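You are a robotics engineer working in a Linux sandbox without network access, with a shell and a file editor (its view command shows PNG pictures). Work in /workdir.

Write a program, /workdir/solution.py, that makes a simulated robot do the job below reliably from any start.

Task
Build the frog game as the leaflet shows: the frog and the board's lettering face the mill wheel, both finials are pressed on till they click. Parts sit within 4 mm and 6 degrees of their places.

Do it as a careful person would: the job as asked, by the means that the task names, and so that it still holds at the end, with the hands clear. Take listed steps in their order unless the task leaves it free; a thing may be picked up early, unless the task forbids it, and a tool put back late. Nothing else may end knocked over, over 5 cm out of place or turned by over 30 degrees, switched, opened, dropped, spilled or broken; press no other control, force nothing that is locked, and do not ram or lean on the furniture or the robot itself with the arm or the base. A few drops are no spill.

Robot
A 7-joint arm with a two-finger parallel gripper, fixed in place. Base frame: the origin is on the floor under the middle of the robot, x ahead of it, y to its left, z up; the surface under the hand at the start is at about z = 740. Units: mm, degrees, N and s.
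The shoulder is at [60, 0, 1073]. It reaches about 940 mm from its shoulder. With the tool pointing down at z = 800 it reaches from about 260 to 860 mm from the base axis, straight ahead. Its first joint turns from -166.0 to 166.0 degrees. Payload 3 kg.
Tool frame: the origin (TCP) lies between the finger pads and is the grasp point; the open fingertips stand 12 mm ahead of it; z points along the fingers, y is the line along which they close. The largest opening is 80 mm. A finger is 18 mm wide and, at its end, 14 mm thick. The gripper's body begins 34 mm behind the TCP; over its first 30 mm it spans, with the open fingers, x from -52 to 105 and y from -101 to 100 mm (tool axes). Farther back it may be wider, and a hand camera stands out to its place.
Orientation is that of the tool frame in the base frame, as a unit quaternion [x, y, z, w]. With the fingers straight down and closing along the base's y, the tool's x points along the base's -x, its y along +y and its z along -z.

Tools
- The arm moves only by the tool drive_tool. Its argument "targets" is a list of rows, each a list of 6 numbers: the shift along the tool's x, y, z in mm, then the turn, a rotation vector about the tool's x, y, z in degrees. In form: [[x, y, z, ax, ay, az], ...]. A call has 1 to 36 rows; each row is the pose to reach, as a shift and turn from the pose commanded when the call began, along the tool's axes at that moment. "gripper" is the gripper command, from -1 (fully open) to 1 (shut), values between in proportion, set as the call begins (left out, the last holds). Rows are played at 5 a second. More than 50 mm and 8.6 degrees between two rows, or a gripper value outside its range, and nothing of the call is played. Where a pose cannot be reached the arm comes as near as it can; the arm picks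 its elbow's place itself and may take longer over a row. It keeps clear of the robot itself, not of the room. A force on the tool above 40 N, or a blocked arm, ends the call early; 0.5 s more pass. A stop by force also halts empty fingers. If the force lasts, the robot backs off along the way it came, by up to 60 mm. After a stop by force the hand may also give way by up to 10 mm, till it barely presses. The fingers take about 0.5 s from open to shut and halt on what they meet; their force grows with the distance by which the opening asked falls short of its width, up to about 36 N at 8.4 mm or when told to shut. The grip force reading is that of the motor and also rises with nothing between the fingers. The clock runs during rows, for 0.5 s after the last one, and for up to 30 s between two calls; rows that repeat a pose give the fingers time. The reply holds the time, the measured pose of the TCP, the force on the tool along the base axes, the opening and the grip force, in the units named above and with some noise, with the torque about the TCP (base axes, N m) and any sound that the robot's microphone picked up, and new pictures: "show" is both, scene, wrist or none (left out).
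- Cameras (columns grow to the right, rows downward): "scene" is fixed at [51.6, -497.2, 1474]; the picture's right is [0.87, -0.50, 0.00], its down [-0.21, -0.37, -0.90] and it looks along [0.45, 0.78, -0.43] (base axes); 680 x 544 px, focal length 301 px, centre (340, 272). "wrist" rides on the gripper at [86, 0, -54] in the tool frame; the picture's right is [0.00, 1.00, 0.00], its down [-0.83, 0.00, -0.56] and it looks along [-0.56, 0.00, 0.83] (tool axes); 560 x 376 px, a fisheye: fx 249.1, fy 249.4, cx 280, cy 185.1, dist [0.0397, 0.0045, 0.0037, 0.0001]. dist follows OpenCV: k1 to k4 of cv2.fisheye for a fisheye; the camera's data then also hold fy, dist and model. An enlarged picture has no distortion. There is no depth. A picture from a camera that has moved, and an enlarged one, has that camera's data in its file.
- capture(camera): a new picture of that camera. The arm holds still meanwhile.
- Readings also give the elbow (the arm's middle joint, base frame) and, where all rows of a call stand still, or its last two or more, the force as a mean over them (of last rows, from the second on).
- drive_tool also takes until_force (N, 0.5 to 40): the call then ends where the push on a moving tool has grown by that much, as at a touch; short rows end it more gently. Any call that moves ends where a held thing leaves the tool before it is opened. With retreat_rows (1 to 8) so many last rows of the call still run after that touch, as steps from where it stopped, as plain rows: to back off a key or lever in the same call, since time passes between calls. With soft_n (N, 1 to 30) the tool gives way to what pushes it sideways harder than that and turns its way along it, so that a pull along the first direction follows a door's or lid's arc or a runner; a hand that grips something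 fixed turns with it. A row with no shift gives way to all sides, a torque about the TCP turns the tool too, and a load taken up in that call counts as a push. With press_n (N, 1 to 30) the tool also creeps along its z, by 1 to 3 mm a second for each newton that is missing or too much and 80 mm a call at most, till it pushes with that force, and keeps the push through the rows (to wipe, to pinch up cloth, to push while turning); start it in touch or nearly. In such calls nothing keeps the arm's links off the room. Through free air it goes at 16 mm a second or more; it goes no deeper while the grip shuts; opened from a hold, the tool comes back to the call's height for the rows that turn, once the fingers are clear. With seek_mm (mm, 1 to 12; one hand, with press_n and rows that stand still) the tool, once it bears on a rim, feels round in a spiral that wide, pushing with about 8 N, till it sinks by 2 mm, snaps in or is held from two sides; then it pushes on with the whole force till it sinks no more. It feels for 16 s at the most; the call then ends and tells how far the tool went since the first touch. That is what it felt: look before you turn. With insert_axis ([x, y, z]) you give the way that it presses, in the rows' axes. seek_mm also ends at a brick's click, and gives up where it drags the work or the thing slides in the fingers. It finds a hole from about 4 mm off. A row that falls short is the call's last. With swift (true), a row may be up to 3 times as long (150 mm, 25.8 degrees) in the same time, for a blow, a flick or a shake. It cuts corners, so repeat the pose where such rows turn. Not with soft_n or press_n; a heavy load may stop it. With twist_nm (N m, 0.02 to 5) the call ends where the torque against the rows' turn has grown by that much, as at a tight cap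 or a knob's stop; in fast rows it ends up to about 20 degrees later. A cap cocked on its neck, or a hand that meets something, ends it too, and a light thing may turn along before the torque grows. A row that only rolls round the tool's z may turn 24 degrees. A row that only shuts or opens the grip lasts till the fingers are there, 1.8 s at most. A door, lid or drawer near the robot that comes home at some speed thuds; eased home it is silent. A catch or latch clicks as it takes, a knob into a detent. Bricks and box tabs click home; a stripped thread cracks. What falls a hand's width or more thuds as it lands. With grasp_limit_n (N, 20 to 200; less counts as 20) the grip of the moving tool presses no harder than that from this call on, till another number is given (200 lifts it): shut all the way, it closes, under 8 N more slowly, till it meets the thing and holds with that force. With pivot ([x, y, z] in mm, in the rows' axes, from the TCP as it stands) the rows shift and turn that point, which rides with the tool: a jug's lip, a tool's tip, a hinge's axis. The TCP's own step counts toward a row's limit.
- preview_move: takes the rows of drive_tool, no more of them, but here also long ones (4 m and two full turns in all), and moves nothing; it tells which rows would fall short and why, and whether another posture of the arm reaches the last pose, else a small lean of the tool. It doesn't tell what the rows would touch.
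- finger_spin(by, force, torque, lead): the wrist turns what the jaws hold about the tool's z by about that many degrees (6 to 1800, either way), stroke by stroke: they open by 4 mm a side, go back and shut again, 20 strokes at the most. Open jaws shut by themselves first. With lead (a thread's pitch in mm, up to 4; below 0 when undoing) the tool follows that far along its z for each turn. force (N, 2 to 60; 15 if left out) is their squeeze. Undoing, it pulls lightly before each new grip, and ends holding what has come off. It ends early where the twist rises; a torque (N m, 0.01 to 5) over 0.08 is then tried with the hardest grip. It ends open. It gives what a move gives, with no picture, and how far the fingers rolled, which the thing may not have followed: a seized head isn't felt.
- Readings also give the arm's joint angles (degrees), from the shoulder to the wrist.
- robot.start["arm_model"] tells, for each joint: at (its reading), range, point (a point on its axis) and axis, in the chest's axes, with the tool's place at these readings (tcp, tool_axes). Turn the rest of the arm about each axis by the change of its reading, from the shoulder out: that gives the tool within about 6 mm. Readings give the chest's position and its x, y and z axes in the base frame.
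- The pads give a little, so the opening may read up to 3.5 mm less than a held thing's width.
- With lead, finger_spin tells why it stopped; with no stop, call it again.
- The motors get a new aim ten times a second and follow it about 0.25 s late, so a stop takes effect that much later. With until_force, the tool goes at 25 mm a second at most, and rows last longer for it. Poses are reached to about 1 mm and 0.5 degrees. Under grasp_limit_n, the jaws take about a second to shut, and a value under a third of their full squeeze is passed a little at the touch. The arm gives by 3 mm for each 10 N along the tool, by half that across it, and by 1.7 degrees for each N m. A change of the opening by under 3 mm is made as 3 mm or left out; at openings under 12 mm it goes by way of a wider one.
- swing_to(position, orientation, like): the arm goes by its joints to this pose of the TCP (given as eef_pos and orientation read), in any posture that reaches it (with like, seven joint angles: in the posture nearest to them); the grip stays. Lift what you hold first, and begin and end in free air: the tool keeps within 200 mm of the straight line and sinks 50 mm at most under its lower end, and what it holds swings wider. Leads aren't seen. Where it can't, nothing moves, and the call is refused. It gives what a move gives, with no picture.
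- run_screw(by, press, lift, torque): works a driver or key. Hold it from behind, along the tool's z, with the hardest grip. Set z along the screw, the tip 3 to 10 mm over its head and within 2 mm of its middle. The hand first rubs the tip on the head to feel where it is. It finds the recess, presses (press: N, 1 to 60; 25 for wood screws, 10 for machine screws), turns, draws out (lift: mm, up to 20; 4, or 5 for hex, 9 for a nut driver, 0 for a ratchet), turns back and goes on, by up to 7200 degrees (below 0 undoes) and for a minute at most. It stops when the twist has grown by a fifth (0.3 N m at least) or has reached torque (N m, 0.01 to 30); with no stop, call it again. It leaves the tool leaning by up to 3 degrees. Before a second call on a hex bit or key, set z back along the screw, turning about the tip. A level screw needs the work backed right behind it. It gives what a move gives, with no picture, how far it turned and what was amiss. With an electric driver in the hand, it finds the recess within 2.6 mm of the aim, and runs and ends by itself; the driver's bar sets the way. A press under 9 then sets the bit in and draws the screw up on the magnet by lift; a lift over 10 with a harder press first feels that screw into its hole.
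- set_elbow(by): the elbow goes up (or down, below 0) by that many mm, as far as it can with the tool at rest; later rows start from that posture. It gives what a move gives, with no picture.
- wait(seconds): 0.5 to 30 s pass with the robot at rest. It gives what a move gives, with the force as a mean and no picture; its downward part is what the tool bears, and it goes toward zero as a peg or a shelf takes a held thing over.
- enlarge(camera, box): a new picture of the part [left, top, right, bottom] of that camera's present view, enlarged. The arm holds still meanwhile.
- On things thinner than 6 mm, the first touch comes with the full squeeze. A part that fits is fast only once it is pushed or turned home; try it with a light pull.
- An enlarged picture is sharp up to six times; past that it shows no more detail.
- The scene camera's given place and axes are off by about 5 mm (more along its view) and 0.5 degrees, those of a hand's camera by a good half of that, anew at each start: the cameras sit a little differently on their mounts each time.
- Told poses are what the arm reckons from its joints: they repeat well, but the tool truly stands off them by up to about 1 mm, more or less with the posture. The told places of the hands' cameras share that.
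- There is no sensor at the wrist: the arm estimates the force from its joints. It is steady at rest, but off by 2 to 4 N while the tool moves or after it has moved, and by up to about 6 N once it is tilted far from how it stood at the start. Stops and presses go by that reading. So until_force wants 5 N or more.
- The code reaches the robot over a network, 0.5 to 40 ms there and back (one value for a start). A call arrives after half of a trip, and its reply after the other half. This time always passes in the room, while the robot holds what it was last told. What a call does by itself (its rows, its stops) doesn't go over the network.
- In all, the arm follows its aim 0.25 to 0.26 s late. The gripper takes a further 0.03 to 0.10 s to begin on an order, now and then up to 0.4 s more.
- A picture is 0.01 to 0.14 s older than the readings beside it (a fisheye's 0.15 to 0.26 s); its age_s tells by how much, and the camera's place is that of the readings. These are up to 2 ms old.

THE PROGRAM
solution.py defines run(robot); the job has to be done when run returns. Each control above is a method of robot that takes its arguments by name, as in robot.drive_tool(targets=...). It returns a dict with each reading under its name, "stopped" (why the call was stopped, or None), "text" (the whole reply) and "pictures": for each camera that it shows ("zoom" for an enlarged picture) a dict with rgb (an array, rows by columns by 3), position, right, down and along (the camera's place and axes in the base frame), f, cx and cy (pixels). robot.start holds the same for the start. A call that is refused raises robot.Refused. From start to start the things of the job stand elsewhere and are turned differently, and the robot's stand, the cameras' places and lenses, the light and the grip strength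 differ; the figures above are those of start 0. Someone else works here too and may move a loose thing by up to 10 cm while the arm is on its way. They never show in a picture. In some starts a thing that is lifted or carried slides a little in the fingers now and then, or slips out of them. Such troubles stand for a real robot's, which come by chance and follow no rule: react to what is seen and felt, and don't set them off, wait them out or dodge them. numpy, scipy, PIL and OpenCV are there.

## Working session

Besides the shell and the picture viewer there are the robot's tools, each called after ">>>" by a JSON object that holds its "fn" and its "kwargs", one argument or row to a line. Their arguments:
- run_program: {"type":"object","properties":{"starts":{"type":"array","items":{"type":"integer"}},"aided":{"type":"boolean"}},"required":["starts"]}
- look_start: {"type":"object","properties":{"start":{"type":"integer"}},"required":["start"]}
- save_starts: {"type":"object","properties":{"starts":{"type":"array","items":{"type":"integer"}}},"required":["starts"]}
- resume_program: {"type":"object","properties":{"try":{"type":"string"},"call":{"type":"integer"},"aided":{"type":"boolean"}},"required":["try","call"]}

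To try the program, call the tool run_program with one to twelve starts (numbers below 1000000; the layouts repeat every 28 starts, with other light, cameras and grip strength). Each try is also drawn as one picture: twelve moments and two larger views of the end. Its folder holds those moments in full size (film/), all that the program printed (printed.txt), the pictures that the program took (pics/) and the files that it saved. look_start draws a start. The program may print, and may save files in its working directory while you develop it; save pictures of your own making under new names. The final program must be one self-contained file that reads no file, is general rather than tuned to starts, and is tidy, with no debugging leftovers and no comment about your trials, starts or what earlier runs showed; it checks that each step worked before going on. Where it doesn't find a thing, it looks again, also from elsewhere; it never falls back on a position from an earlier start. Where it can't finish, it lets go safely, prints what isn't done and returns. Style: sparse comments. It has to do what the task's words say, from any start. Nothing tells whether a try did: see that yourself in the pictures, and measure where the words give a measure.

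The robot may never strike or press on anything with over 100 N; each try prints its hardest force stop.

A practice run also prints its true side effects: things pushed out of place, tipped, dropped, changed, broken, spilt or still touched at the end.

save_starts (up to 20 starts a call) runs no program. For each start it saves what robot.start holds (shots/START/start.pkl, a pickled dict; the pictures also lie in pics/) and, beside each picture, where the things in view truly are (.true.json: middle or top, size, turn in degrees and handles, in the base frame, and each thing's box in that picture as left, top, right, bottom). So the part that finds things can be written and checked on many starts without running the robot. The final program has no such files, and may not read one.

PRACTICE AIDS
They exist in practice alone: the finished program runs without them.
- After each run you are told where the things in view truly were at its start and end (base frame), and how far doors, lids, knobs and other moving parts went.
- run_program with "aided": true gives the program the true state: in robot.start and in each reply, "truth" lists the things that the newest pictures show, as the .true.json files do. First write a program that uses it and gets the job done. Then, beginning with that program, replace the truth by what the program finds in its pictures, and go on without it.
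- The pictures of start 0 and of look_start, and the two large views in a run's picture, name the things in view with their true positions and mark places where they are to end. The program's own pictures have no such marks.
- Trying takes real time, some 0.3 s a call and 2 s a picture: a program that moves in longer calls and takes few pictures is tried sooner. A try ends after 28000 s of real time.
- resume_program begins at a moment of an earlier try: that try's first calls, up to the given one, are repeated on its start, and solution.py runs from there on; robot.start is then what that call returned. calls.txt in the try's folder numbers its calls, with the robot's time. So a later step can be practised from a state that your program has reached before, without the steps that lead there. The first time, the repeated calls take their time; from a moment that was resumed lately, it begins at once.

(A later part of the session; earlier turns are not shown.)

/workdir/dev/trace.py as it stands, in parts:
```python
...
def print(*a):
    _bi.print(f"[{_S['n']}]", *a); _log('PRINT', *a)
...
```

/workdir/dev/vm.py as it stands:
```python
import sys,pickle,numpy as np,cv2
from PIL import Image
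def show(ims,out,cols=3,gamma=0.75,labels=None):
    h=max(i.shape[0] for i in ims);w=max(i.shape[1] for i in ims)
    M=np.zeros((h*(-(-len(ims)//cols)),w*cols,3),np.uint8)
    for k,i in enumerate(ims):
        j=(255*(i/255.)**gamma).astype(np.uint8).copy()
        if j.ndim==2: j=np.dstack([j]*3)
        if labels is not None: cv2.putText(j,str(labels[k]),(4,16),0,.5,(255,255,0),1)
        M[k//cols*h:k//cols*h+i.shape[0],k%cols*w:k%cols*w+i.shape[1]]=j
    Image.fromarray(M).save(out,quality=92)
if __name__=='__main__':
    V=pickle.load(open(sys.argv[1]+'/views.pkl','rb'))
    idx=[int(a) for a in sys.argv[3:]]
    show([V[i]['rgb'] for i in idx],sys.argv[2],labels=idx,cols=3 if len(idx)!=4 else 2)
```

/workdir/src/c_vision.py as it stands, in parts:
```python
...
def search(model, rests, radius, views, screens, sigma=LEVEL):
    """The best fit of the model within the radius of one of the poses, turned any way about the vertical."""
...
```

```bash
cd /workdir && ./fv.sh runs/037_start62 91 98 101 55; cat fv.sh; sed -n '/#363 /,/#371 /p' runs/037_start62/log.txt | cut -c1-170
```

```text
#!/bin/bash
d=$1; shift; fs=""; for i in "$@"; do fs="$fs $d/f$(printf %03d $i).jpg"; done
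python3 - $fs <<'P'
import sys,cv2
sys.path.insert(0,'/workdir/dev')
from vm import show
f=sys.argv[1:]
show([cv2.imread(x)[...,::-1] for x in f],'/workdir/v/a.jpg',min(3,len(f)) if len(f)!=4 else 2,labels=[x[-7:-4] for x in f])
P
  #363 489s wait 0 {'seconds': 0.5} [127.4, 779.6, 869.3] F [-0.8, 0.4, -3.3] g 8.1 
  ok stand 0.50 312 [0.64 0.05]
  FIT91 measure_held back board q=0.71 n=200 [127. 780. 830.] -151/0 d [-0.1 -0.1  0.   0.1 -0.1 -0.3] tr [-0.8 -0.5  1.4] -151/0
ROUTE back board
  -> (0.0, array([-0.5,  0.2, 98.7]), array([-0., -0., -1.]), array([-1.,  0.,  0.]), 0, 0.0, 'game table', array([340., 658., 809.])) 0.0s
LODGE back board
  #366 496s drive 29 {} [339.7, 658.2, 1035.4] F [0.7, 0.4, -2.3] g 8.1 
  #367 497s wait 0 {'seconds': 0.5} [339.6, 658.2, 1035.4] F [0.7, 0.4, -2.1] g 8.1 
  ok game table 0.48 786 [0.4  0.16]
  ok stand 0.60 327 [2.26 0.08]
  FIT92 refresh stand q=0.27 n=452 [694. 411. 776.] 134/0 d [ 0.3 -1.  -0.   0.   0.   0.5] tr 
  FIT93 search stand q=0.40 n=460 [695. 411. 775.] -46/0 d  tr 
  FIT94 search stand q=0.40 n=460 [695. 411. 776.] -46/0 d  tr 
  FIT95 search stand q=0.24 n=459 [685. 421. 775.] -45/0 d  tr 
  FIT96 search stand q=0.40 n=460 [695. 411. 775.] -46/0 d  tr 
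  ok finial 0.37 155 [0.38 1.35]
  #369 504s drive 1 {} [340.2, 657.5, 1029.0] F [-0.3, -0.2, -1.0] g 8.1 
  #370 505s wait 0 {'seconds': 0.5} [340.1, 657.5, 1029.1] F [-0.6, 0.0, -1.4] g 8.1 
  FIT97 measure_stand game table q=0.51 n=907 [382. 576. 790.] 27/0 d [-0.3 -0.3  0.1  0.  -0.  -0.1] tr [ 0.3 -0.5  0.7] 27/0
  ok game table 0.00 0 [0. 0.]
  FIT98 measure_held back board q=0.64 n=110 [351. 663. 987.] 26/9 d [-17.9   0.3   2.4   0.    8.5   0.6] tr [-10.   -5.3   3.7] 27/1
SLID from 0.52 n=101 False
SHOW back board
  #375 510s drive 21 {} [692.9, 412.8, 1058.6] F [-0.9, 0.5, -3.7] g 8.1 
  #376 512s wait 0 {'seconds': 0.5} [694.0, 412.4, 1059.5] F [-0.7, 0.9, -3.7] g 8.1 
  FIT99 measure_held back board q=0.68 n=304 [ 695.  415. 1024.] 57/0 d [15.6 -1.1 -4.9  0.4 -8.4 -0.7] tr [-0.3 -1.9 -3.1] 56/0
SLID from 0.26 n=326 True
  #379 517s drive 20 {} [337.0, 654.6, 1030.0] F [0.2, 0.0, -4.3] g 8.1 
  #380 518s wait 0 {'seconds': 0.5} [336.7, 655.0, 1030.0] F [0.2, 0.7, -3.8] g 8.1 
  ok game table 0.48 817 [0.09 0.04]
  ok stand 0.61 328 [2.08 0.03]
  ok finial 0.45 157 [0.93 0.73]
  #382 519s drive 1 {} [338.3, 655.3, 1025.5] F [0.1, 0.1, -4.5] g 8.1 
  #383 520s wait 0 {'seconds': 0.5} [338.1, 655.5, 1024.9] F [0.0, 0.1, -4.5] g 8.1 
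  FIT100 measure_stand game table q=0.49 n=907 [382. 576. 790.] 27/0 d [-0.1  0.1 -0.   0.   0.  -0. ] tr [ 0.5 -0.5  0.7] 27/0
  ok game table 0.00 0 [0. 0.]
  FIT101 measure_held back board q=0.63 n=111 [341. 658. 984.] 26/8 d [-6.   0.   5.1 -0.1  7.9  0.6] tr [-2.4 -1.6  1.7] 27/0
SLID from 0.49 n=101 False
  #388 521s drive 3 {'until_force': 9} [331.8, 653.5, 1012.9] F [-0.2, -1.0, -3.7] g 8.1 
  #389 522s drive 1 {'until_force': 9} [332.6, 652.7, 1008.3] F [-0.6, -1.2, -2.9] g 8.1 
  #390 523s drive 1 {'until_force': 9} [331.3, 652.2, 1006.0] F [-0.6, -2.2, -2.6] g 8.1 
  settled [-0.58 -0.72 97.81] [ 0.12 -0.21 -0.12] goal [331.88 652.92 908.19] q [ 96.  32. -34.  91.  15.  56.  32.]
  #391 528s drive 36 {'until_force': 7} [332.0, 653.5, 921.6] F [-0.7, 1.5, 0.4] g 8.1 stopped in row 26: the force on the tool changed by as much as was asked; the comma
  #392 531s drive 13 {} [331.9, 652.8, 1023.1] F [-0.3, -0.1, -2.3] g 8.1 
SHOW back board
  #393 537s drive 21 {} [693.8, 412.0, 1037.3] F [-1.4, 0.1, -3.1] g 8.1 
  #394 538s wait 0 {'seconds': 0.5} [693.8, 412.0, 1037.7] F [-1.3, 0.0, -3.0] g 8.1 
  FIT102 measure_held back board q=0.77 n=342 [ 698.  419. 1002.] 57/7 d [ 5.1 -0.  -3.5  0.3 -6.9 -0.5] tr [-1.5 -2.4 -1.9] 57/7
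SLID from 0.27 n=350 True
  #397 543s drive 20 {} [336.1, 654.3, 1033.1] F [-0.8, -1.6, -1.2] g 8.1 
  #398 544s wait 0 {'seconds': 0.5} [336.2, 654.1, 1033.2] F [-1.0, -1.6, -1.4] g 8.1 
  ok game table 0.49 803 [0.22 0.04]
  ok stand 0.62 325 [2.37 0.04]
  ok finial 0.49 156 [1.03 0.7 ]
  #400 545s drive 1 {} [336.2, 655.6, 1026.2] F [-1.5, -1.8, -1.1] g 8.1 
  #401 546s wait 0 {'seconds': 0.5} [336.0, 655.7, 1026.1] F [-1.3, -1.8, -1.1] g 8.1 
  FIT103 measure_stand game table q=0.53 n=912 [381. 576. 791.] 27/0 d [-0.2  0.1  0.2  0.   0.  -0. ] tr [ 0.6 -0.5  0.5] 27/0
  ok game table 0.00 0 [0. 0.]
  FIT104 measure_held back board q=0.65 n=110 [338. 657. 985.] 27/7 d [-2.9  0.   3.9 -0.1  6.9  0.3] tr [-1.4 -1.3  2.7] 27/1
SLID from 0.49 n=102 False
  #406 547s drive 3 {'until_force': 9} [332.8, 653.8, 1013.7] F [-2.3, -1.3, -0.8] g 8.1 
  #407 548s drive 1 {'until_force': 9} [333.9, 653.4, 1008.9] F [-2.0, -1.5, -0.8] g 8.1 
  #408 549s drive 1 {'until_force': 9} [332.8, 653.9, 1006.4] F [-1.4, -1.7, -1.1] g 8.1 
  settled [-0.48  0.19 97.5 ] [-0.01  0.05  0.2 ] goal [333.28 653.71 908.9 ] q [ 93.  32. -31.  90.  13.  56.  34.]
  #409 555s drive 36 {'until_force': 7} [335.5, 653.4, 916.9] F [-2.2, -0.5, 0.2] g 8.1 stopped in row 30: the force on the tool changed by as much as was asked; the comm
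  #410 559s drive 14 {} [333.5, 653.2, 1024.8] F [-1.7, -0.1, -4.9] g 8.1 
  #411 559s drive 1 {} [332.9, 654.0, 1029.6] F [-1.8, -0.6, -4.4] g 8.1 
  #412 560s wait 0 {'seconds': 0.5} [332.9, 653.8, 1029.2] F [-1.7, -0.7, -4.5] g 8.1 
  FIT105 measure_stand game table q=0.50 n=764 [382. 576. 790.] 27/0 d [ 0.3  0.  -0.1  0.  -0.   0.1] tr [ 0.4 -0.6  0.6] 27/0
  ok game table 0.78 100 [2.12 0.16]
  FIT106 measure_held back board q=0.62 n=110 [339. 658. 989.] 27/0 d [ 0.   0.1  0.   0.  -0.  -0.1] tr [-2.4 -0.8  2. ] 27/5
  #417 562s drive 4 {'until_force': 9} [334.4, 653.9, 1012.6] F [-2.8, -0.1, -2.6] g 8.1 
  #418 563s drive 1 {'until_force': 9} [335.0, 655.0, 1009.3] F [-3.4, -0.4, -0.5] g 8.1 
  #419 564s drive 1 {'until_force': 9} [334.6, 654.1, 1006.8] F [-3.4, -0.1, -0.4] g 8.1 
  settled [-0.2  -0.2  97.96] [ 0.26 -0.01 -0.2 ] goal [334.8  654.3  908.84] q [ 92.  31. -29.  90.  12.  56.  34.]
  #420 571s drive 36 {'until_force': 7} [335.8, 654.7, 913.0] F [-0.6, -1.7, -1.6] g 8.1 stopped in row 33: the force on the tool changed by as much as was asked; the com
  #421 574s drive 14 {} [335.3, 654.1, 1024.6] F [0.3, -0.7, -2.1] g 8.1 
  #422 575s drive 1 {} [333.2, 653.3, 1029.0] F [-1.2, -1.9, -2.6] g 8.1 
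  #423 576s wait 0 {'seconds': 0.5} [333.3, 653.2, 1028.9] F [-1.3, -1.8, -2.3] g 8.1 
  FIT107 measure_stand game table q=0.50 n=809 [382. 576. 790.] 27/0 d [ 0.1 -0.2 -0.1  0.   0.   0. ] tr [ 0.2 -0.5  0.7] 27/0
  ok game table 0.78 102 [0.01 0.  ]
  FIT108 measure_held back board q=0.60 n=110 [340. 657. 989.] 27/0 d [ 0.  -0.2 -0.1 -0.   0.1 -0.1] tr [-4.1 -1.8  2.2] 27/2
  #428 578s drive 4 {'until_force': 9} [332.3, 652.8, 1012.8] F [-0.9, -0.9, -2.1] g 8.1 
  #429 578s drive 1 {'until_force': 9} [332.3, 652.8, 1009.4] F [-0.5, -0.5, -2.6] g 8.1 
  #430 579s drive 1 {'until_force': 9} [332.4, 653.0, 1006.0] F [-0.5, 0.3, -3.1] g 8.1 
  settled [ 0.1   0.05 97.32] [0.11 0.33 0.16] goal [332.3  652.95 908.68] q [ 91.  31. -28.  90.  11.  56.  35.]
  #431 587s drive 36 {'until_force': 7} [332.5, 654.3, 907.4] F [-0.7, -2.0, 1.5] g 8.1 stopped in row 36: the force on the tool changed by as much as was asked; the comm
  #432 588s drive 2 {'gripper': 0.55} [332.5, 654.3, 907.3] F [-0.9, -1.8, 0.5] g 18.0 
  #433 589s drive 5 {} [332.9, 653.6, 962.4] F [-2.3, -0.1, -1.1] g 18.0 
INSPECT
  #434 590s wait 0 {'seconds': 0.5} [333.0, 653.6, 962.1] F [-2.3, -0.1, -1.0] g 18.0 
  FIT109 confirm back board q=0.50 n=159 [340. 658. 869.] 27/2 d [-0.3  0.5  0.3 -2.1  0.3  0.2] tr [-7.1 -1.9  0.1] 27/0
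ROUTE side board
  -> (5.3, array([  0. , -60. ,  35.5]), array([ 0.  ,  0.83, -0.56]), array([0., 1., 1.]), 22, 0.0, 'game table', array([264., 516., 809.])) 0.6s
PICK side board
  #437 595s drive 4 {} [318.9, 626.7, 1026.2] F [-0.7, -0.5, -0.8] g 18.0 
  #438 598s swing 0 {} [164.9, 656.1, 1030.0] F [0.7, -1.9, -1.7] g 18.0 
  #439 599s drive 3 {} [173.0, 686.1, 970.2] F [1.3, -4.2, -2.6] g 18.0 
  #440 600s wait 0 {'seconds': 0.5} [172.8, 686.1, 969.0] F [1.7, -4.1, -2.9] g 18.0 
  ok game table 0.48 771 [1.25 0.08]
  ok stand 0.59 372 [1.   0.09]
  ok finial 0.47 151 [3.79 3.01]
  #442 603s drive 11 {'gripper': 0.45} [172.7, 685.7, 837.6] F [-1.9, -3.6, -0.1] g 22.0 
  #443 604s wait 0 {'seconds': 0.5} [172.6, 685.5, 837.6] F [-1.8, -3.7, 0.0] g 22.0 
  FIT110 measure_stand stand q=0.53 n=778 [200. 760. 790.] -61/0 d [-0.3 -0.3  0.7  0.  -0.   0. ] tr 
  FIT111 measure side board q=0.77 n=192 [225. 714. 794.] -61/0 d [-0.1 -0.2  0.   0.  -0.   0. ] tr [-0.5 -0.5  0.3] -62/0
  #446 606s drive 4 {'until_force': 9} [171.9, 685.6, 817.9] F [-1.4, -3.3, -0.4] g 22.0 
  #447 607s drive 7 {'until_force': 9} [172.2, 686.5, 787.3] F [-0.9, -3.8, -1.9] g 22.0 
  #448 608s drive 1 {'until_force': 9} [171.8, 685.6, 783.3] F [-0.8, -2.9, -2.7] g 22.0 
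  settled [-0.09 -0.12  0.13] [-0.31  0.07 -0.12] goal [171.89 685.72 783.17] q [ 92.  47.  -5.  99. -91.  44. -42.]
  #449 609s drive 2 {'gripper': 1.0} [171.7, 685.5, 783.2] F [-0.8, -2.7, -2.4] g 8.1 
  #450 610s drive 4 {} [171.7, 685.2, 807.5] F [-0.7, -2.8, -4.9] g 8.1 
  #451 612s wait 0 {'seconds': 0.5} [171.6, 685.2, 807.1] F [-0.6, -2.8, -4.8] g 8.1 
  ok stand 0.51 204 [1.81 0.15]
  FIT112 measure_held side board q=0.68 n=382 [225. 715. 818.] -61/0 d [ 0.1 -0.5  0.5  0.2 -0.2  0.1] tr [-0.7 -1.   0.5] -62/0
ROUTE side board
  -> (0.2, array([  0.5, -60.8,  35.3]), array([ 0.01,  0.83, -0.56]), array([-0.,  1.,  1.]), 0, 0.0, 'game table', array([264., 516., 809.])) 0.0s
LODGE side board
  #454 617s drive 20 {} [197.2, 586.6, 1013.0] F [-1.1, -0.8, -1.9] g 8.1 
  #455 618s drive 2 {'gripper': 0.55} [202.0, 572.8, 1013.7] F [-0.3, 1.4, -0.6] g 18.0  sound thud
  #456 619s drive 2 {'gripper': 1.0} [202.1, 572.9, 1013.3] F [-0.5, 1.5, -0.5] g 0.0 
FORCED side board 20 45
  #457 620s drive 2 {'gripper': -1.0} [202.1, 572.9, 1013.3] F [-0.6, 1.4, -0.5] g 80.0 
PRINT side board: it slipped out of the fingers
LOOK_IN_SLOTS side board
  #458 621s swing 0 {} [257.1, 495.8, 1088.4] F [-0.4, 0.0, -0.3] g 80.0 
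  #459 622s wait 0 {'seconds': 0.5} [256.9, 495.9, 1088.3] F [-0.6, 0.1, -0.4] g 80.0 
  #461 625s swing 0 {} [283.8, 508.1, 1088.3] F [-1.5, -0.8, 0.1] g 80.0 
  #462 626s wait 0 {'seconds': 0.5} [283.7, 508.1, 1088.5] F [-1.4, -0.8, 0.1] g 80.0 
  #464 629s swing 0 {} [255.7, 494.8, 1076.1] F [-0.6, 0.8, -1.1] g 80.0 
  #465 630s wait 0 {'seconds': 0.5} [255.7, 494.8, 1075.7] F [-0.7, 0.7, -1.0] g 80.0 
  FIT113 confirm side board q=0.07 n=331 [264. 516. 855.] 27/1 d  tr [-70.3 247.4 -61.4] -61/8
UNCONFIRMED 0
LOOK_FOR_NEWS side board
  #467 635s swing 0 {} [534.8, 209.8, 1075.5] F [-2.2, 0.5, -1.1] g 80.0 
  #468 636s wait 0 {'seconds': 0.5} [534.8, 209.7, 1075.4] F [-2.3, 0.5, -1.1] g 80.0 
  ok game table 0.43 1023 [2.11 0.03]
  ok stand 0.37 338 [1.33 0.51]
  ok frog 0.41 228 [1.77 0.92]
  ok mill wheel 0.45 161 [1.08 0.3 ]
  ok finial 0.46 152 [2.33 1.58]
  ok finial 0.46 180 [1.16 0.18]
  #470 638s swing 0 {} [381.0, 430.5, 1075.1] F [-0.4, 1.1, -3.1] g 80.0 
  #471 639s wait 0 {'seconds': 0.5} [381.0, 430.5, 1075.2] F [-0.5, 1.0, -2.9] g 80.0 
  ok game table 0.48 987 [1.04 0.06]
  ok stand 0.48 152 [5.92 4.3 ]
  ok stand 0.45 297 [0.91 0.49]
  ok frog 0.50 267 [0.71 0.41]
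  ok mill wheel 0.54 162 [0.91 1.78]
  ok finial 0.47 149 [1.57 1.14]
  ok finial 0.36 124 [1.79 2.54]
  #473 642s swing 0 {} [115.2, 563.1, 1075.7] F [-2.0, 1.2, -1.0] g 80.0 
  #474 643s wait 0 {'seconds': 0.5} [115.3, 563.1, 1075.8] F [-2.0, 1.2, -0.9] g 80.0 
  ok game table 0.54 886 [1.56 0.03]
  FIT114 refresh stand q=0.27 n=310 [198. 761. 790.] -61/0 d [-1.7  0.5 -0.  -0.  -0.   0.1] tr 
  FIT115 search stand q=0.21 n=312 [153. 733. 789.] -57/0 d  tr 
  FIT116 search stand q=0.31 n=310 [195. 770. 789.] -59/0 d  tr 
  FIT117 search stand q=0.32 n=310 [195. 770. 789.] -59/0 d  tr 
  FIT118 search stand q=0.19 n=308 [ 90. 682. 789.] 75/0 d  tr 
  FIT119 search stand q=0.32 n=310 [195. 770. 789.] -59/0 d  tr 
  FIT120 refresh frog q=0.22 n=148 [557. 211. 777.] 55/0 d [-2.3  3.4 -0.  -0.   0.   1.1] tr [ 0.9 -4.3  0.2] 54/0
  FIT121 search frog q=0.19 n=319 [542. 221. 777.] -126/0 d  tr [ 15.7 -13.7   0.4] 54/0
  FIT122 refresh finial q=0.26 n=129 [439. 349. 754.] 83/90 d [ 0.  -0.5  0.   0.   0.   1.2] tr [-0.4 -0.9  0.5] 82/90
  FIT123 search finial q=0.42 n=131 [439. 350. 753.] 82/90 d  tr [-0.  -2.4  0.7] 82/90
  #478 654s swing 0 {} [21.6, 825.7, 1075.4] F [-0.1, -0.6, -0.7] g 80.0 
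  #479 655s wait 0 {'seconds': 0.5} [21.6, 825.7, 1075.5] F [-0.2, -0.6, -0.7] g 80.0 
  ok game table 0.51 206 [1.77 0.13]
  ok stand 0.31 307 [2.01 0.42]
  #481 656s swing 0 {} [291.3, 772.7, 1076.1] F [-1.2, -2.2, -0.4] g 80.0 
  #482 657s wait 0 {'seconds': 0.5} [289.6, 774.3, 1075.9] F [-2.1, -2.9, -1.3] g 80.0 
  ok game table 0.48 559 [0.96 0.07]
  ok stand 0.32 320 [2.93 1.3 ]
  ok stand 0.33 398 [1.76 0.39]
  ok finial 0.00 0 [0. 0.]
  #484 659s swing 0 {} [599.8, 567.6, 1075.7] F [-1.8, -0.7, -0.4] g 80.0 
  #485 660s wait 0 {'seconds': 0.5} [599.4, 568.5, 1075.5] F [-1.0, -1.0, -0.4] g 80.0 
  ok game table 0.51 759 [1.69 0.02]
  ok stand 0.34 193 [2.83 1.66]
  FIT124 refresh stand q=0.21 n=439 [694. 412. 776.] 134/0 d [-0.4 -0.8  0.1 -0.  -0.   0.2] tr 
  FIT125 search stand q=0.36 n=468 [694. 411. 776.] -46/0 d  tr 
  FIT126 search stand q=0.36 n=468 [694. 411. 776.] -46/0 d  tr 
  FIT127 search stand q=0.36 n=468 [694. 411. 776.] -46/0 d  tr 
  FIT128 search stand q=0.33 n=105 [507. 677. 776.] -64/0 d  tr 
  FIT129 search stand q=0.36 n=468 [694. 411. 776.] -46/0 d  tr 
  ok frog 0.00 0 [0. 0.]
  ok mill wheel 0.38 153 [2.35 2.34]
  ok finial 0.43 127 [1.   0.29]
  ok finial 0.54 157 [2.08 1.83]
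  #487 668s swing 0 {} [750.9, 342.6, 1075.7] F [1.2, -1.0, -1.8] g 80.0 
  #488 669s wait 0 {'seconds': 0.5} [750.9, 342.7, 1075.6] F [1.2, -1.0, -1.8] g 80.0 
  ok game table 0.38 702 [2.91 0.02]
  FIT130 refresh stand q=0.27 n=416 [693. 411. 776.] 134/0 d [-0.8 -1.3 -0.  -0.   0.   0.2] tr 
  FIT131 search stand q=0.46 n=428 [693. 411. 776.] -46/0 d  tr 
  ok frog 0.47 254 [2.07 0.45]
  ok mill wheel 0.61 153 [0.95 1.07]
  ok finial 0.47 165 [1.34 0.22]
  ok finial 0.42 125 [1.93 5.86]
  #490 680s swing 0 {} [442.8, 598.8, 1080.5] F [-0.3, -0.3, 0.3] g 80.0 
  #491 682s swing 0 {} [77.2, 642.7, 1089.6] F [0.4, 1.9, -1.5] g 80.0 
  #492 683s wait 0 {'seconds': 0.5} [77.7, 642.6, 1089.3] F [0.5, 1.9, -1.6] g 80.0 
  #494 686s swing 0 {} [130.9, 693.9, 1088.3] F [-0.3, -1.3, -0.9] g 80.0 
  #495 687s wait 0 {'seconds': 0.5} [130.9, 693.8, 1088.4] F [-0.3, -1.3, -0.9] g 80.0 
  #497 690s swing 0 {} [78.0, 687.2, 1076.1] F [0.3, 0.9, -2.4] g 80.0 
  #498 691s wait 0 {'seconds': 0.5} [78.0, 687.3, 1076.0] F [0.4, 0.9, -2.5] g 80.0 
  FIT132 search side board q=0.46 n=687 [ 79. 702. 743.] -74/90 d  tr [ 0.  -0.9  4.9] -139/84
  FIT133 best_of side board q=0.68 n=720 [ 79. 701. 748.] -136/81 d  tr [ 0.4 -0.5 -0. ] -139/84
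< truncated lines 216-2010 >
...s wait 0 {'seconds': 0.5} [210.5, 765.3, 952.6] F [-0.5, 0.5, 0.7] g 80.0 
  ok game table 0.50 741 [1.32 0.11]
  FIT634 refresh stand q=0.29 n=323 [199. 761. 789.] -61/0 d [-0.8  0.3 -0.2 -0.  -0.   0.8] tr 
  FIT635 search stand q=0.31 n=323 [196. 769. 789.] -58/0 d  tr 
  FIT636 search stand q=0.28 n=309 [199. 761. 789.] 119/0 d  tr 
  FIT637 search stand q=0.22 n=311 [240. 797. 789.] 123/0 d  tr 
  FIT638 search stand q=0.31 n=323 [196. 769. 789.] -58/0 d  tr 
  #1377 2430s drive 8 {'gripper': 0.45} [210.5, 766.2, 861.0] F [-0.3, 0.7, -0.7] g 22.3 
  #1378 2431s wait 0 {'seconds': 0.5} [210.8, 765.9, 860.7] F [-0.1, 0.4, -1.0] g 22.3 
  FIT639 measure_stand stand q=0.19 n=550 [199. 760. 789.] -61/0 d [-0.4 -0.7 -0.3 -0.  -0.   0.5] tr 
  FIT640 measure_stand board rack q=0.29 n=212 [199. 760. 753.] -61/0 d [-0.2 -0.6 -0.1 -0.  -0.   0.5] tr [-0.1 -0.1  0.5] -61/0
  FIT641 measure side board q=0.10 n=192 [199. 760. 794.] -61/0 d [-0.1  0.2  0.   0.  -0.  -0.4] tr [-5.   2.7  0.5] -61/8
PRINT side board: it is not where it was
LOOK_IN_SLOTS side board
  #1381 2433s drive 5 {} [210.2, 766.9, 952.8] F [-1.2, -0.7, 1.2] g 22.3 
  #1382 2435s swing 0 {} [192.8, 718.4, 1088.5] F [-1.2, 1.0, 0.7] g 22.3 
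  #1383 2436s wait 0 {'seconds': 0.5} [192.7, 718.7, 1088.3] F [-1.3, 1.1, 0.3] g 22.3 
  #1385 2441s swing 0 {} [196.1, 747.9, 1075.4] F [-0.8, 0.1, -1.1] g 22.3 
  #1386 2442s wait 0 {'seconds': 0.5} [196.1, 747.9, 1075.4] F [-0.8, 0.0, -1.1] g 22.3 
  #1388 2443s swing 0 {} [185.3, 686.3, 1062.1] F [-0.6, -1.8, -0.8] g 22.3 
  #1389 2444s wait 0 {'seconds': 0.5} [185.2, 686.5, 1061.8] F [-0.8, -1.8, -1.0] g 22.3 
  FIT642 spot_in_slot side board q=0.65 n=607 [194. 764. 793.] -61/9 d [-0.2  0.8  0.2 -0.1  0.5  0. ] tr [ 0.5 -0.8  0.7] -61/8
  FIT643 spot_in_slot side board q=0.25 n=587 [194. 763. 793.] 119/6 d [-0.5 -1.   0.1 -0.3 -0.2 -0.2] tr [-0.4  0.1  0.6] -61/8
  FIT644 spot_in_slot side board q=0.65 n=606 [194. 764. 793.] -61/9 d [-0.2 -0.1  0.3 -0.1  0.5 -0. ] tr [ 0.5 -0.8  0.7] -61/8
  FIT645 spot_in_slot side board q=0.26 n=587 [194. 763. 794.] 119/6 d [-0.4 -0.2  0.1 -0.7 -0.3 -0.2] tr [-0.5  0.1  0.3] -61/8
  FIT646 spot_in_slot side board q=0.65 n=607 [194. 764. 793.] -61/9 d [-0.2 -0.2  0.2 -0.1  0.5  0. ] tr [ 0.5 -0.8  0.7] -61/8
  FIT647 spot_in_slot side board q=0.25 n=587 [194. 763. 793.] 119/6 d [-0.6 -0.1  0.1 -0.4 -0.2 -0.2] tr [-0.4  0.2  0.8] -61/8
  FIT648 spot_in_slot side board q=0.14 n=641 [208. 777. 772.] -61/156 d [ 0.1 -0.  -0.  -0.2  0.1  0.3] tr [-13.7 -14.   22.1] -61/8
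  FIT649 spot_in_slot side board q=0.16 n=564 [204. 766. 771.] 120/158 d [-0.2  0.2  0.   0.9 -0.5  1.2] tr [-9.7 -3.  22.9] -61/8
ROUTE side board
  -> (0.9, array([-0., 12., 58.]), array([ 0.  ,  0.14, -0.99]), array([-0., -1., -0.]), 22, 0.0, 'game table', array([500., 636., 809.])) 0.2s
PICK side board
  #1391 2452s swing 0 {} [203.3, 771.0, 960.9] F [-0.1, 1.9, 1.6] g 22.3 
  #1392 2454s wait 0 {'seconds': 0.5} [203.2, 771.0, 960.8] F [-0.1, 1.9, 1.6] g 22.3 
  ok stand 0.47 286 [0.9  0.09]
  #1394 2456s drive 9 {'gripper': 0.45} [203.4, 771.4, 861.0] F [-0.9, 0.0, 0.8] g 22.3 
  #1395 2457s wait 0 {'seconds': 0.5} [203.4, 771.2, 861.0] F [-0.9, -0.1, 0.8] g 22.3 
  FIT650 measure_stand stand q=0.49 n=592 [197. 758. 789.] -61/0 d [ 0.4  0.1 -0.1 -0.  -0.  -0. ] tr 
  FIT651 measure side board q=0.73 n=208 [194. 763. 793.] -61/9 d [-0.3 -0.1  0.  -0.  -0.   0. ] tr [ 0.5 -0.4  0.7] -61/8
  #1398 2458s drive 5 {'until_force': 9} [203.4, 770.9, 840.1] F [-0.9, -0.8, 1.9] g 22.3 
  #1399 2460s drive 7 {'until_force': 9} [203.4, 771.0, 808.9] F [-1.0, -0.6, 0.4] g 22.3 
  #1400 2461s drive 1 {'until_force': 9} [203.2, 771.1, 805.0] F [-0.8, -0.3, 0.2] g 22.3 
  settled [ 0.02  0.27 -0.13] [ 0.4   0.2  -0.27] goal [203.18 770.83 805.13] q [ 83.  69.  -3.  48. -10.  66.  56.]
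  #1401 2462s drive 2 {'gripper': 1.0} [203.3, 771.1, 804.9] F [-0.6, -0.6, 0.1] g 7.8 
  #1402 2464s drive 5 {} [200.6, 774.3, 829.2] F [-0.9, -0.2, -1.9] g 8.1 
  #1403 2465s wait 0 {'seconds': 0.5} [200.7, 774.3, 829.0] F [-0.8, -0.2, -1.7] g 8.1 
  ok board rack 0.08 50 [0.09 0.01]
  FIT652 measure_held side board q=0.78 n=171 [191. 767. 818.] -61/9 d [-0.6  0.5 -0.2  0.3  0.  -0.2] tr [-0.1 -0.2  0.2] -61/9
ROUTE side board
  -> (0.0, array([ 0.3, 11.8, 57.4]), array([ 0.  ,  0.14, -0.99]), array([-0., -1., -0.]), 0, 0.0, 'game table', array([500., 636., 809.])) 0.0s
LODGE side board
  #1406 2468s drive 12 {} [368.4, 700.3, 960.7] F [-0.4, 1.7, -1.9] g 8.1 
  #1407 2470s drive 2 {'gripper': 0.55} [391.1, 691.7, 982.0] F [-1.1, -0.4, -0.3] g 18.0  sound thud
  #1408 2471s drive 2 {'gripper': 1.0} [391.3, 691.6, 981.9] F [-1.1, -0.3, -0.1] g 0.0 
FORCED side board 12 20
  #1409 2472s drive 2 {'gripper': -1.0} [391.2, 691.6, 981.8] F [-1.1, -0.4, -0.2] g 80.0 
PRINT side board: it slipped out of the fingers
LOOK_IN_SLOTS side board
LOOK_FOR_NEWS side board
  #1410 2474s swing 0 {} [535.1, 209.6, 1075.6] F [-0.3, 2.2, 0.9] g 80.0 
  #1411 2475s wait 0 {'seconds': 0.5} [535.1, 209.6, 1075.6] F [-0.4, 2.1, 0.8] g 80.0 
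  ok game table 0.46 1086 [2.56 0.11]
  ok stand 0.52 389 [1.08 0.37]
  ok frog 0.43 228 [1.71 0.26]
  ok mill wheel 0.45 161 [1.96 0.51]
  ok finial 0.39 153 [1.74 0.6 ]
  ok finial 0.43 182 [2.89 1.68]
  #1413 2477s swing 0 {} [380.9, 430.8, 1075.1] F [0.4, 1.5, -0.6] g 80.0 
  #1414 2478s wait 0 {'seconds': 0.5} [381.1, 430.0, 1075.1] F [0.3, 1.8, -0.8] g 80.0 
  ok game table 0.48 1031 [1.42 0.16]
  ok stand 0.51 434 [1.16 0.25]
  ok frog 0.51 267 [0.93 0.14]
  ok mill wheel 0.48 163 [0.31 0.67]
  ok finial 0.49 149 [0.95 0.6 ]
  ok finial 0.42 124 [2.91 4.29]
  #1416 2481s swing 0 {} [116.9, 562.5, 1075.3] F [-1.1, 1.0, 0.3] g 80.0 
  #1417 2482s wait 0 {'seconds': 0.5} [116.8, 562.5, 1075.3] F [-1.0, 1.0, 0.2] g 80.0 
  ok game table 0.53 941 [0.71 0.02]
  FIT653 refresh frog q=0.25 n=142 [557. 211. 777.] 55/0 d [-2.2  3.2 -0.   0.   0.   0.8] tr [ 0.7 -4.   0.2] 54/0
  FIT654 search frog q=0.17 n=320 [541. 221. 777.] -124/0 d  tr [ 16.8 -14.3   0.4] 54/0
  FIT655 refresh finial q=0.30 n=137 [437. 349. 754.] 88/90 d [-4.5  0.4 -0.   0.  -0.   5.8] tr [ 2.3 -1.2  0.5] 82/90
  FIT656 search finial q=0.41 n=131 [439. 350. 753.] 82/90 d  tr [ 0.1 -2.4  0.7] 82/90
  FIT657 search finial q=0.23 n=121 [429. 327. 753.] -105/90 d  tr [10.4 20.8  0.7] 82/90
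  #1422 2489s swing 0 {} [21.9, 826.3, 1076.1] F [-0.6, -1.6, -1.5] g 80.0 
  #1423 2490s wait 0 {'seconds': 0.5} [22.0, 826.2, 1076.1] F [-0.6, -1.6, -1.5] g 80.0 
  ok game table 0.43 690 [2.49 0.03]
  #1425 2491s swing 0 {} [291.1, 773.5, 1076.0] F [0.9, -0.1, 0.8] g 80.0 
  #1426 2492s wait 0 {'seconds': 0.5} [289.2, 773.4, 1075.8] F [0.9, -0.3, 0.5] g 80.0 
  ok game table 0.45 838 [0.82 0.08]
  ok stand 0.41 412 [3.22 0.4 ]
  ok finial 0.00 0 [0. 0.]
  #1428 2494s swing 0 {} [598.1, 569.0, 1076.2] F [-0.4, -0.7, 0.7] g 80.0 
  #1429 2495s wait 0 {'seconds': 0.5} [598.0, 569.0, 1076.0] F [-0.6, -0.8, 0.7] g 80.0 
  ok game table 0.53 821 [2.5  0.09]
  ok stand 0.39 468 [0.74 0.14]
  ok frog 0.00 0 [0. 0.]
  ok mill wheel 0.37 154 [1.13 4.91]
  ok finial 0.45 125 [2.81 7.16]
  ok finial 0.50 157 [2.54 1.71]
  #1431 2497s swing 0 {} [750.7, 342.4, 1075.6] F [-0.2, 0.6, -1.4] g 80.0 
  #1432 2498s wait 0 {'seconds': 0.5} [750.3, 343.5, 1075.8] F [-0.2, 0.3, -1.6] g 80.0 
  ok game table 0.39 757 [3.86 0.3 ]
  ok stand 0.46 428 [0.28 0.01]
  ok frog 0.50 254 [2.63 0.1 ]
  ok mill wheel 0.47 153 [1.48 1.09]
  ok finial 0.45 165 [1.92 0.27]
  ok finial 0.49 130 [4.55 1.51]
  #1434 2507s swing 0 {} [435.0, 604.4, 1081.1] F [0.9, -0.8, 1.5] g 80.0 
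  #1435 2510s swing 0 {} [61.1, 644.2, 1088.6] F [-0.7, 0.0, -0.1] g 80.0 
  #1436 2511s wait 0 {'seconds': 0.5} [61.4, 644.3, 1088.5] F [-0.7, -0.1, 0.0] g 80.0 
  #1438 2514s swing 0 {} [115.6, 699.4, 1089.0] F [-1.5, -0.3, 0.8] g 80.0 
  #1439 2515s wait 0 {'seconds': 0.5} [115.4, 699.4, 1089.0] F [-1.4, -0.4, 0.9] g 80.0 
  #1441 2518s swing 0 {} [60.3, 692.4, 1075.4] F [0.0, 0.0, -1.1] g 80.0 
  #1442 2519s wait 0 {'seconds': 0.5} [60.8, 692.1, 1075.7] F [0.3, 0.0, -1.0] g 80.0 
  FIT658 search side board q=0.55 n=724 [ 57. 709. 743.] 120/90 d  tr [ 0.7 -0.6  0.9] -41/90
  FIT659 best_of side board q=0.56 n=724 [ 57. 708. 744.] -127/88 d  tr [ 0.7 -0.3  0.4] -41/90
  FIT660 best_of side board q=0.56 n=724 [ 57. 708. 744.] -127/88 d  tr [ 0.7 -0.4  0.4] -41/90
  FIT661 rest side board q=0.53 n=724 [ 58. 708. 743.] -61/90 d [0.3 0.  0.1 0.  0.  0.1] tr [ 0.4 -0.4  0.6] -41/90
INSPECT
  #1444 2527s swing 0 {} [361.7, 626.5, 1075.7] F [0.0, 0.7, 0.0] g 80.0 
  #1445 2528s wait 0 {'seconds': 0.5} [361.6, 626.7, 1076.0] F [0.0, 0.7, -0.1] g 80.0 
  ok game table 0.50 824 [0.95 0.08]
  ok stand 0.00 0 [0. 0.]
  ok frog 0.00 0 [0. 0.]
  ok mill wheel 0.00 0 [0. 0.]
  ok finial 0.00 0 [0. 0.]
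  ok finial 0.00 0 [0. 0.]
  FIT662 measure_stand game table q=0.59 n=1794 [382. 575. 790.] 27/0 d [-0.7 -0.5  0.1  0.  -0.  -0. ] tr [ 0.2 -0.5  0.6] 27/0
  FIT663 confirm corner post q=0.59 n=274 [223. 598. 854.] 29/0 d [ 0.1  0.1  0.5 -0.2 -0.4  1.6] tr [-0.5  0.3 -0.6] 28/0
  FIT664 confirm corner post q=0.65 n=277 [458. 717. 854.] 27/0 d [ 0.4 -0.1  0.5 -0.5  0.1  0. ] tr [-0.4 -0.1 -0.7] -63/0
ROUTE side board
  -> None 11.3s
NUDGE side board
  #1452 2544s swing 0 {} [57.8, 646.3, 1065.0] F [-0.2, 0.3, -1.8] g 80.0 
  #1453 2545s wait 0 {'seconds': 0.5} [57.8, 646.3, 1065.0] F [-0.2, 0.3, -1.8] g 80.0 
  FIT665 measure side board q=0.62 n=956 [ 58. 709. 743.] 54/91 d [ 0.2  0.1 -0.1 -1.   0.7  0. ] tr [ 0.2 -0.5  0.7] -41/90
  FIT666 rest side board q=0.59 n=960 [ 58. 708. 744.] 50/90 d [-0.  -0.   0.1 -0.   0.  -0. ] tr [ 0.2 -0.5  0.5] -41/90
  FIT667 measure side board q=0.84 n=236 [ 58. 709. 744.] 59/90 d [ 0.   0.1 -0.  -0.  -0.   0. ] tr [ 0.2 -0.6  0.5] -41/90
PRINT side board: there is no way to get at it
LOOK_IN_SLOTS side board
LOOK_FOR_NEWS side board
  #1455 2550s swing 0 {} [535.1, 209.8, 1075.5] F [-0.3, 1.4, 1.3] g 80.0 
  #1456 2551s wait 0 {'seconds': 0.5} [535.1, 209.9, 1075.6] F [-0.3, 1.4, 1.3] g 80.0 
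  ok game table 0.46 1086 [1.89 0.04]
  ok stand 0.49 385 [1.04 0.32]
  ok frog 0.42 228 [1.84 0.38]
  ok mill wheel 0.46 161 [1.94 0.43]
  ok finial 0.41 152 [1.67 1.23]
  ok finial 0.51 183 [3.54 1.03]
  #1458 2553s swing 0 {} [380.8, 430.6, 1075.4] F [0.2, 1.2, 1.1] g 80.0 
  #1459 2554s wait 0 {'seconds': 0.5} [381.5, 430.0, 1075.4] F [0.2, 1.7, 1.8] g 80.0 
  ok game table 0.48 1029 [1.21 0.1 ]
  ok stand 0.49 435 [1.16 0.23]
  ok frog 0.49 267 [0.73 0.07]
  ok mill wheel 0.54 163 [0.6  0.24]
  ok finial 0.41 148 [1.02 2.84]
  ok finial 0.39 124 [2.06 1.05]
  #1461 2556s swing 0 {} [113.6, 562.4, 1075.2] F [0.5, 1.2, 0.1] g 80.0 
  #1462 2557s wait 0 {'seconds': 0.5} [115.5, 562.9, 1075.7] F [0.0, 1.5, 0.8] g 80.0 
  ok game table 0.53 941 [1.29 0.03]
  FIT668 refresh frog q=0.27 n=139 [558. 210. 777.] 53/0 d [-1.6  2.5 -0.   0.  -0.  -0.4] tr [ 0.2 -3.3  0.1] 54/0
  FIT669 search frog q=0.21 n=318 [542. 220. 777.] -126/0 d  tr [ 15.8 -13.1   0.4] 54/0
  ok finial 0.33 127 [1.58 3.66]
  #1465 2563s swing 0 {} [21.8, 825.7, 1075.8] F [-0.6, -1.5, 0.1] g 80.0 
  #1466 2564s wait 0 {'seconds': 0.5} [21.8, 825.7, 1075.8] F [-0.5, -1.5, 0.0] g 80.0 
  ok game table 0.42 682 [2.62 0.03]
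  #1468 2565s swing 0 {} [290.6, 773.0, 1075.7] F [-2.5, -0.5, 1.0] g 80.0 
  #1469 2566s wait 0 {'seconds': 0.5} [289.9, 773.5, 1075.6] F [-2.3, 0.0, 0.9] g 80.0 
  ok game table 0.47 837 [0.87 0.12]
  ok stand 0.40 412 [3.17 0.4 ]
  ok finial 0.00 0 [0. 0.]
  #1471 2569s swing 0 {} [598.0, 570.2, 1074.9] F [0.1, -2.4, -0.4] g 80.0 
  #1472 2570s wait 0 {'seconds': 0.5} [598.0, 570.2, 1075.0] F [0.1, -2.3, -0.3] g 80.0 
  ok game table 0.54 812 [1.63 0.01]
  ok stand 0.39 469 [0.94 0.3 ]
  ok frog 0.00 0 [0. 0.]
  ok mill wheel 0.35 153 [1.69 6.69]
  ok finial 0.42 127 [0.68 0.1 ]
  ok finial 0.56 157 [2.55 1.13]
  #1474 2571s swing 0 {} [750.5, 343.7, 1076.0] F [-0.7, 0.3, 1.9] g 80.0 
  #1475 2572s wait 0 {'seconds': 0.5} [749.6, 343.8, 1076.0] F [-0.7, -0.5, 2.2] g 80.0 
  ok game table 0.41 746 [3.41 0.2 ]
  ok stand 0.46 427 [0.26 0.03]
  ok frog 0.47 254 [2.42 0.37]
  ok mill wheel 0.45 153 [1.3  0.83]
  ok finial 0.53 165 [1.73 0.8 ]
  ok finial 0.44 126 [2.03 3.2 ]
  #1477 2582s swing 0 {} [434.0, 604.9, 1080.5] F [1.0, 0.4, 0.9] g 80.0 
  #1478 2584s swing 0 {} [60.1, 644.4, 1088.9] F [1.1, 0.4, 0.2] g 80.0 
  #1479 2585s wait 0 {'seconds': 0.5} [60.5, 644.4, 1088.8] F [1.1, 0.4, 0.2] g 80.0 
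  #1481 2588s swing 0 {} [114.2, 699.2, 1089.0] F [-1.1, 0.0, 0.2] g 80.0 
  #1482 2589s wait 0 {'seconds': 0.5} [113.9, 699.2, 1089.1] F [-1.0, 0.0, 0.2] g 80.0 
  #1484 2592s swing 0 {} [58.9, 691.9, 1076.4] F [0.8, -0.2, 0.5] g 80.0 
  #1485 2593s wait 0 {'seconds': 0.5} [59.3, 691.9, 1075.9] F [1.0, -0.7, 0.4] g 80.0 
  FIT670 search side board q=0.63 n=723 [ 57. 709. 743.] 144/90 d  tr [ 0.6 -0.6  0.5] -41/90
  FIT671 best_of side board q=0.64 n=724 [ 57. 708. 744.] -126/88 d  tr [ 0.7 -0.4  0.2] -41/90
  FIT672 best_of side board q=0.64 n=724 [ 57. 708. 744.] -127/89 d  tr [ 0.7 -0.5  0.3] -41/90
  FIT673 rest side board q=0.63 n=723 [ 57. 709. 744.] 176/90 d [ 0.2  0.2  0.1 -0.  -0.   0.1] tr [ 0.6 -0.6  0.5] -41/90
ROUTE side board
  -> None 11.5s
NUDGE side board
  #1487 2611s swing 0 {} [57.2, 646.8, 1065.3] F [-0.5, 0.1, -1.5] g 80.0 
  #1488 2612s wait 0 {'seconds': 0.5} [57.2, 646.6, 1065.3] F [-0.4, 0.3, -1.4] g 80.0 
  FIT674 measure side board q=0.68 n=959 [ 57. 709. 744.] 88/90 d [ 0.1  0.1 -0.  -0.2  0.  -0. ] tr [ 0.5 -0.6  0.5] -41/90
  FIT675 rest side board q=0.67 n=959 [ 58. 709. 744.] 129/90 d [ 0.  -0.   0.1 -0.  -0.  -0. ] tr [ 0.5 -0.6  0.5] -41/90
  FIT676 measure side board q=0.84 n=236 [ 58. 709. 744.] 136/90 d [ 0.1  0.  -0.  -0.  -0.  -0. ] tr [ 0.4 -0.7  0.5] -41/90
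PRINT side board: there is no way to get at it
PRINT GAVE UP side board
LET_GO
INSPECT
  #1490 2616s swing 0 {} [361.5, 625.8, 1076.5] F [-0.8, 1.0, 0.6] g 80.0 
  #1491 2617s wait 0 {'seconds': 0.5} [361.4, 625.9, 1076.4] F [-0.8, 0.8, 0.6] g 80.0 
  ok game table 0.51 827 [0.52 0.07]
  ok stand 0.00 0 [0. 0.]
  ok frog 0.00 0 [0. 0.]
  ok mill wheel 0.00 0 [0. 0.]
  ok finial 0.00 0 [0. 0.]
  ok finial 0.00 0 [0. 0.]
  FIT677 measure_stand game table q=0.59 n=1800 [382. 576. 791.] 27/0 d [ 0.1  0.2  0.4 -0.  -0.   0. ] tr [ 0.2 -0.6  0.2] 27/0
  FIT678 confirm corner post q=0.60 n=274 [223. 598. 854.] 29/0 d [ 0.1  0.1  0.5 -0.2 -0.4  1.6] tr [-0.5  0.1 -0.9] 28/0
  FIT679 confirm corner post q=0.65 n=277 [458. 717. 854.] 27/0 d [ 0.4 -0.1  0.5 -0.5  0.1 -0.1] tr [-0.4 -0.3 -1.1] -63/0
LET_GO
  #1498 2618s drive 1 {} [361.4, 625.9, 1076.4] F [-0.7, 0.8, 0.6] g 80.0 
  #1499 2619s drive 2 {'gripper': -1.0} [361.4, 625.9, 1076.4] F [-0.7, 0.8, 0.6] g 80.0 
PRINT Not done: frog, mill wheel, hoop, hoop, back board, side board, side board, finial, finial.
PRINT end 2619s real 3294s cpu 813s
```

View /workdir/v/a.jpg

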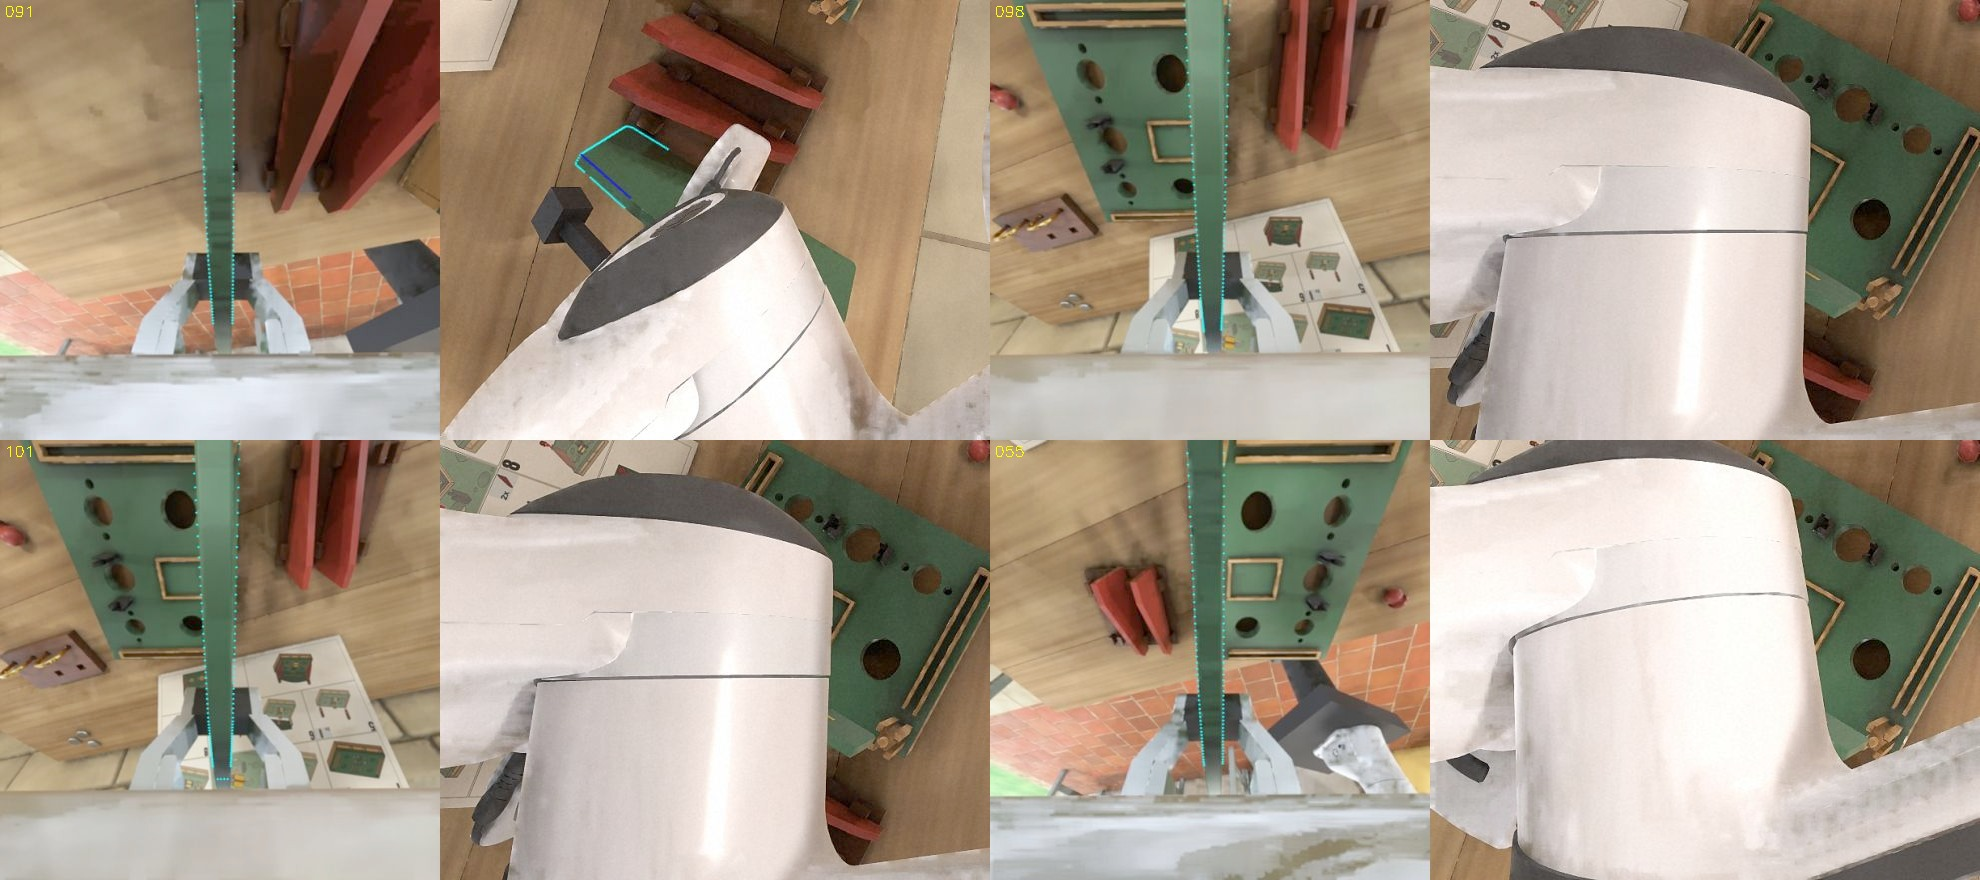

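```bash
cd /workdir && python3 - <<'P'
import glob,re
for r in sorted(glob.glob('runs/0[23][0-9]_*')):
    if int(r[5:8])<26: continue
    try: L=open(r+'/log.txt').read().split('\n')
    except: continue
    for a,b in zip(L,L[1:]):
        m=re.match(r'SLID from ([\d.]+) n=(\d+) False',b)
        if m:
            k=re.search(r'measure_held (.*) q=([\d.]+) n=(\d+).* d (\[.*?\]) tr(.*)',a)
            kq,kn=float(m[1]),int(m[2]);q,n=float(k[2]),int(k[3])
            d=(q-.15)*n-(kq-.15)*kn
            if kq>.36: print(r[5:],k[1][:6],kq,kn,'->',q,n,round(d),re.sub(' +',' ',k[4]),re.sub(' +',' ',k[5]))
P
```

```text
Traceback (most recent call last):
  File "<stdin>", line 10, in <module>
TypeError: 'NoneType' object is not subscriptable
```

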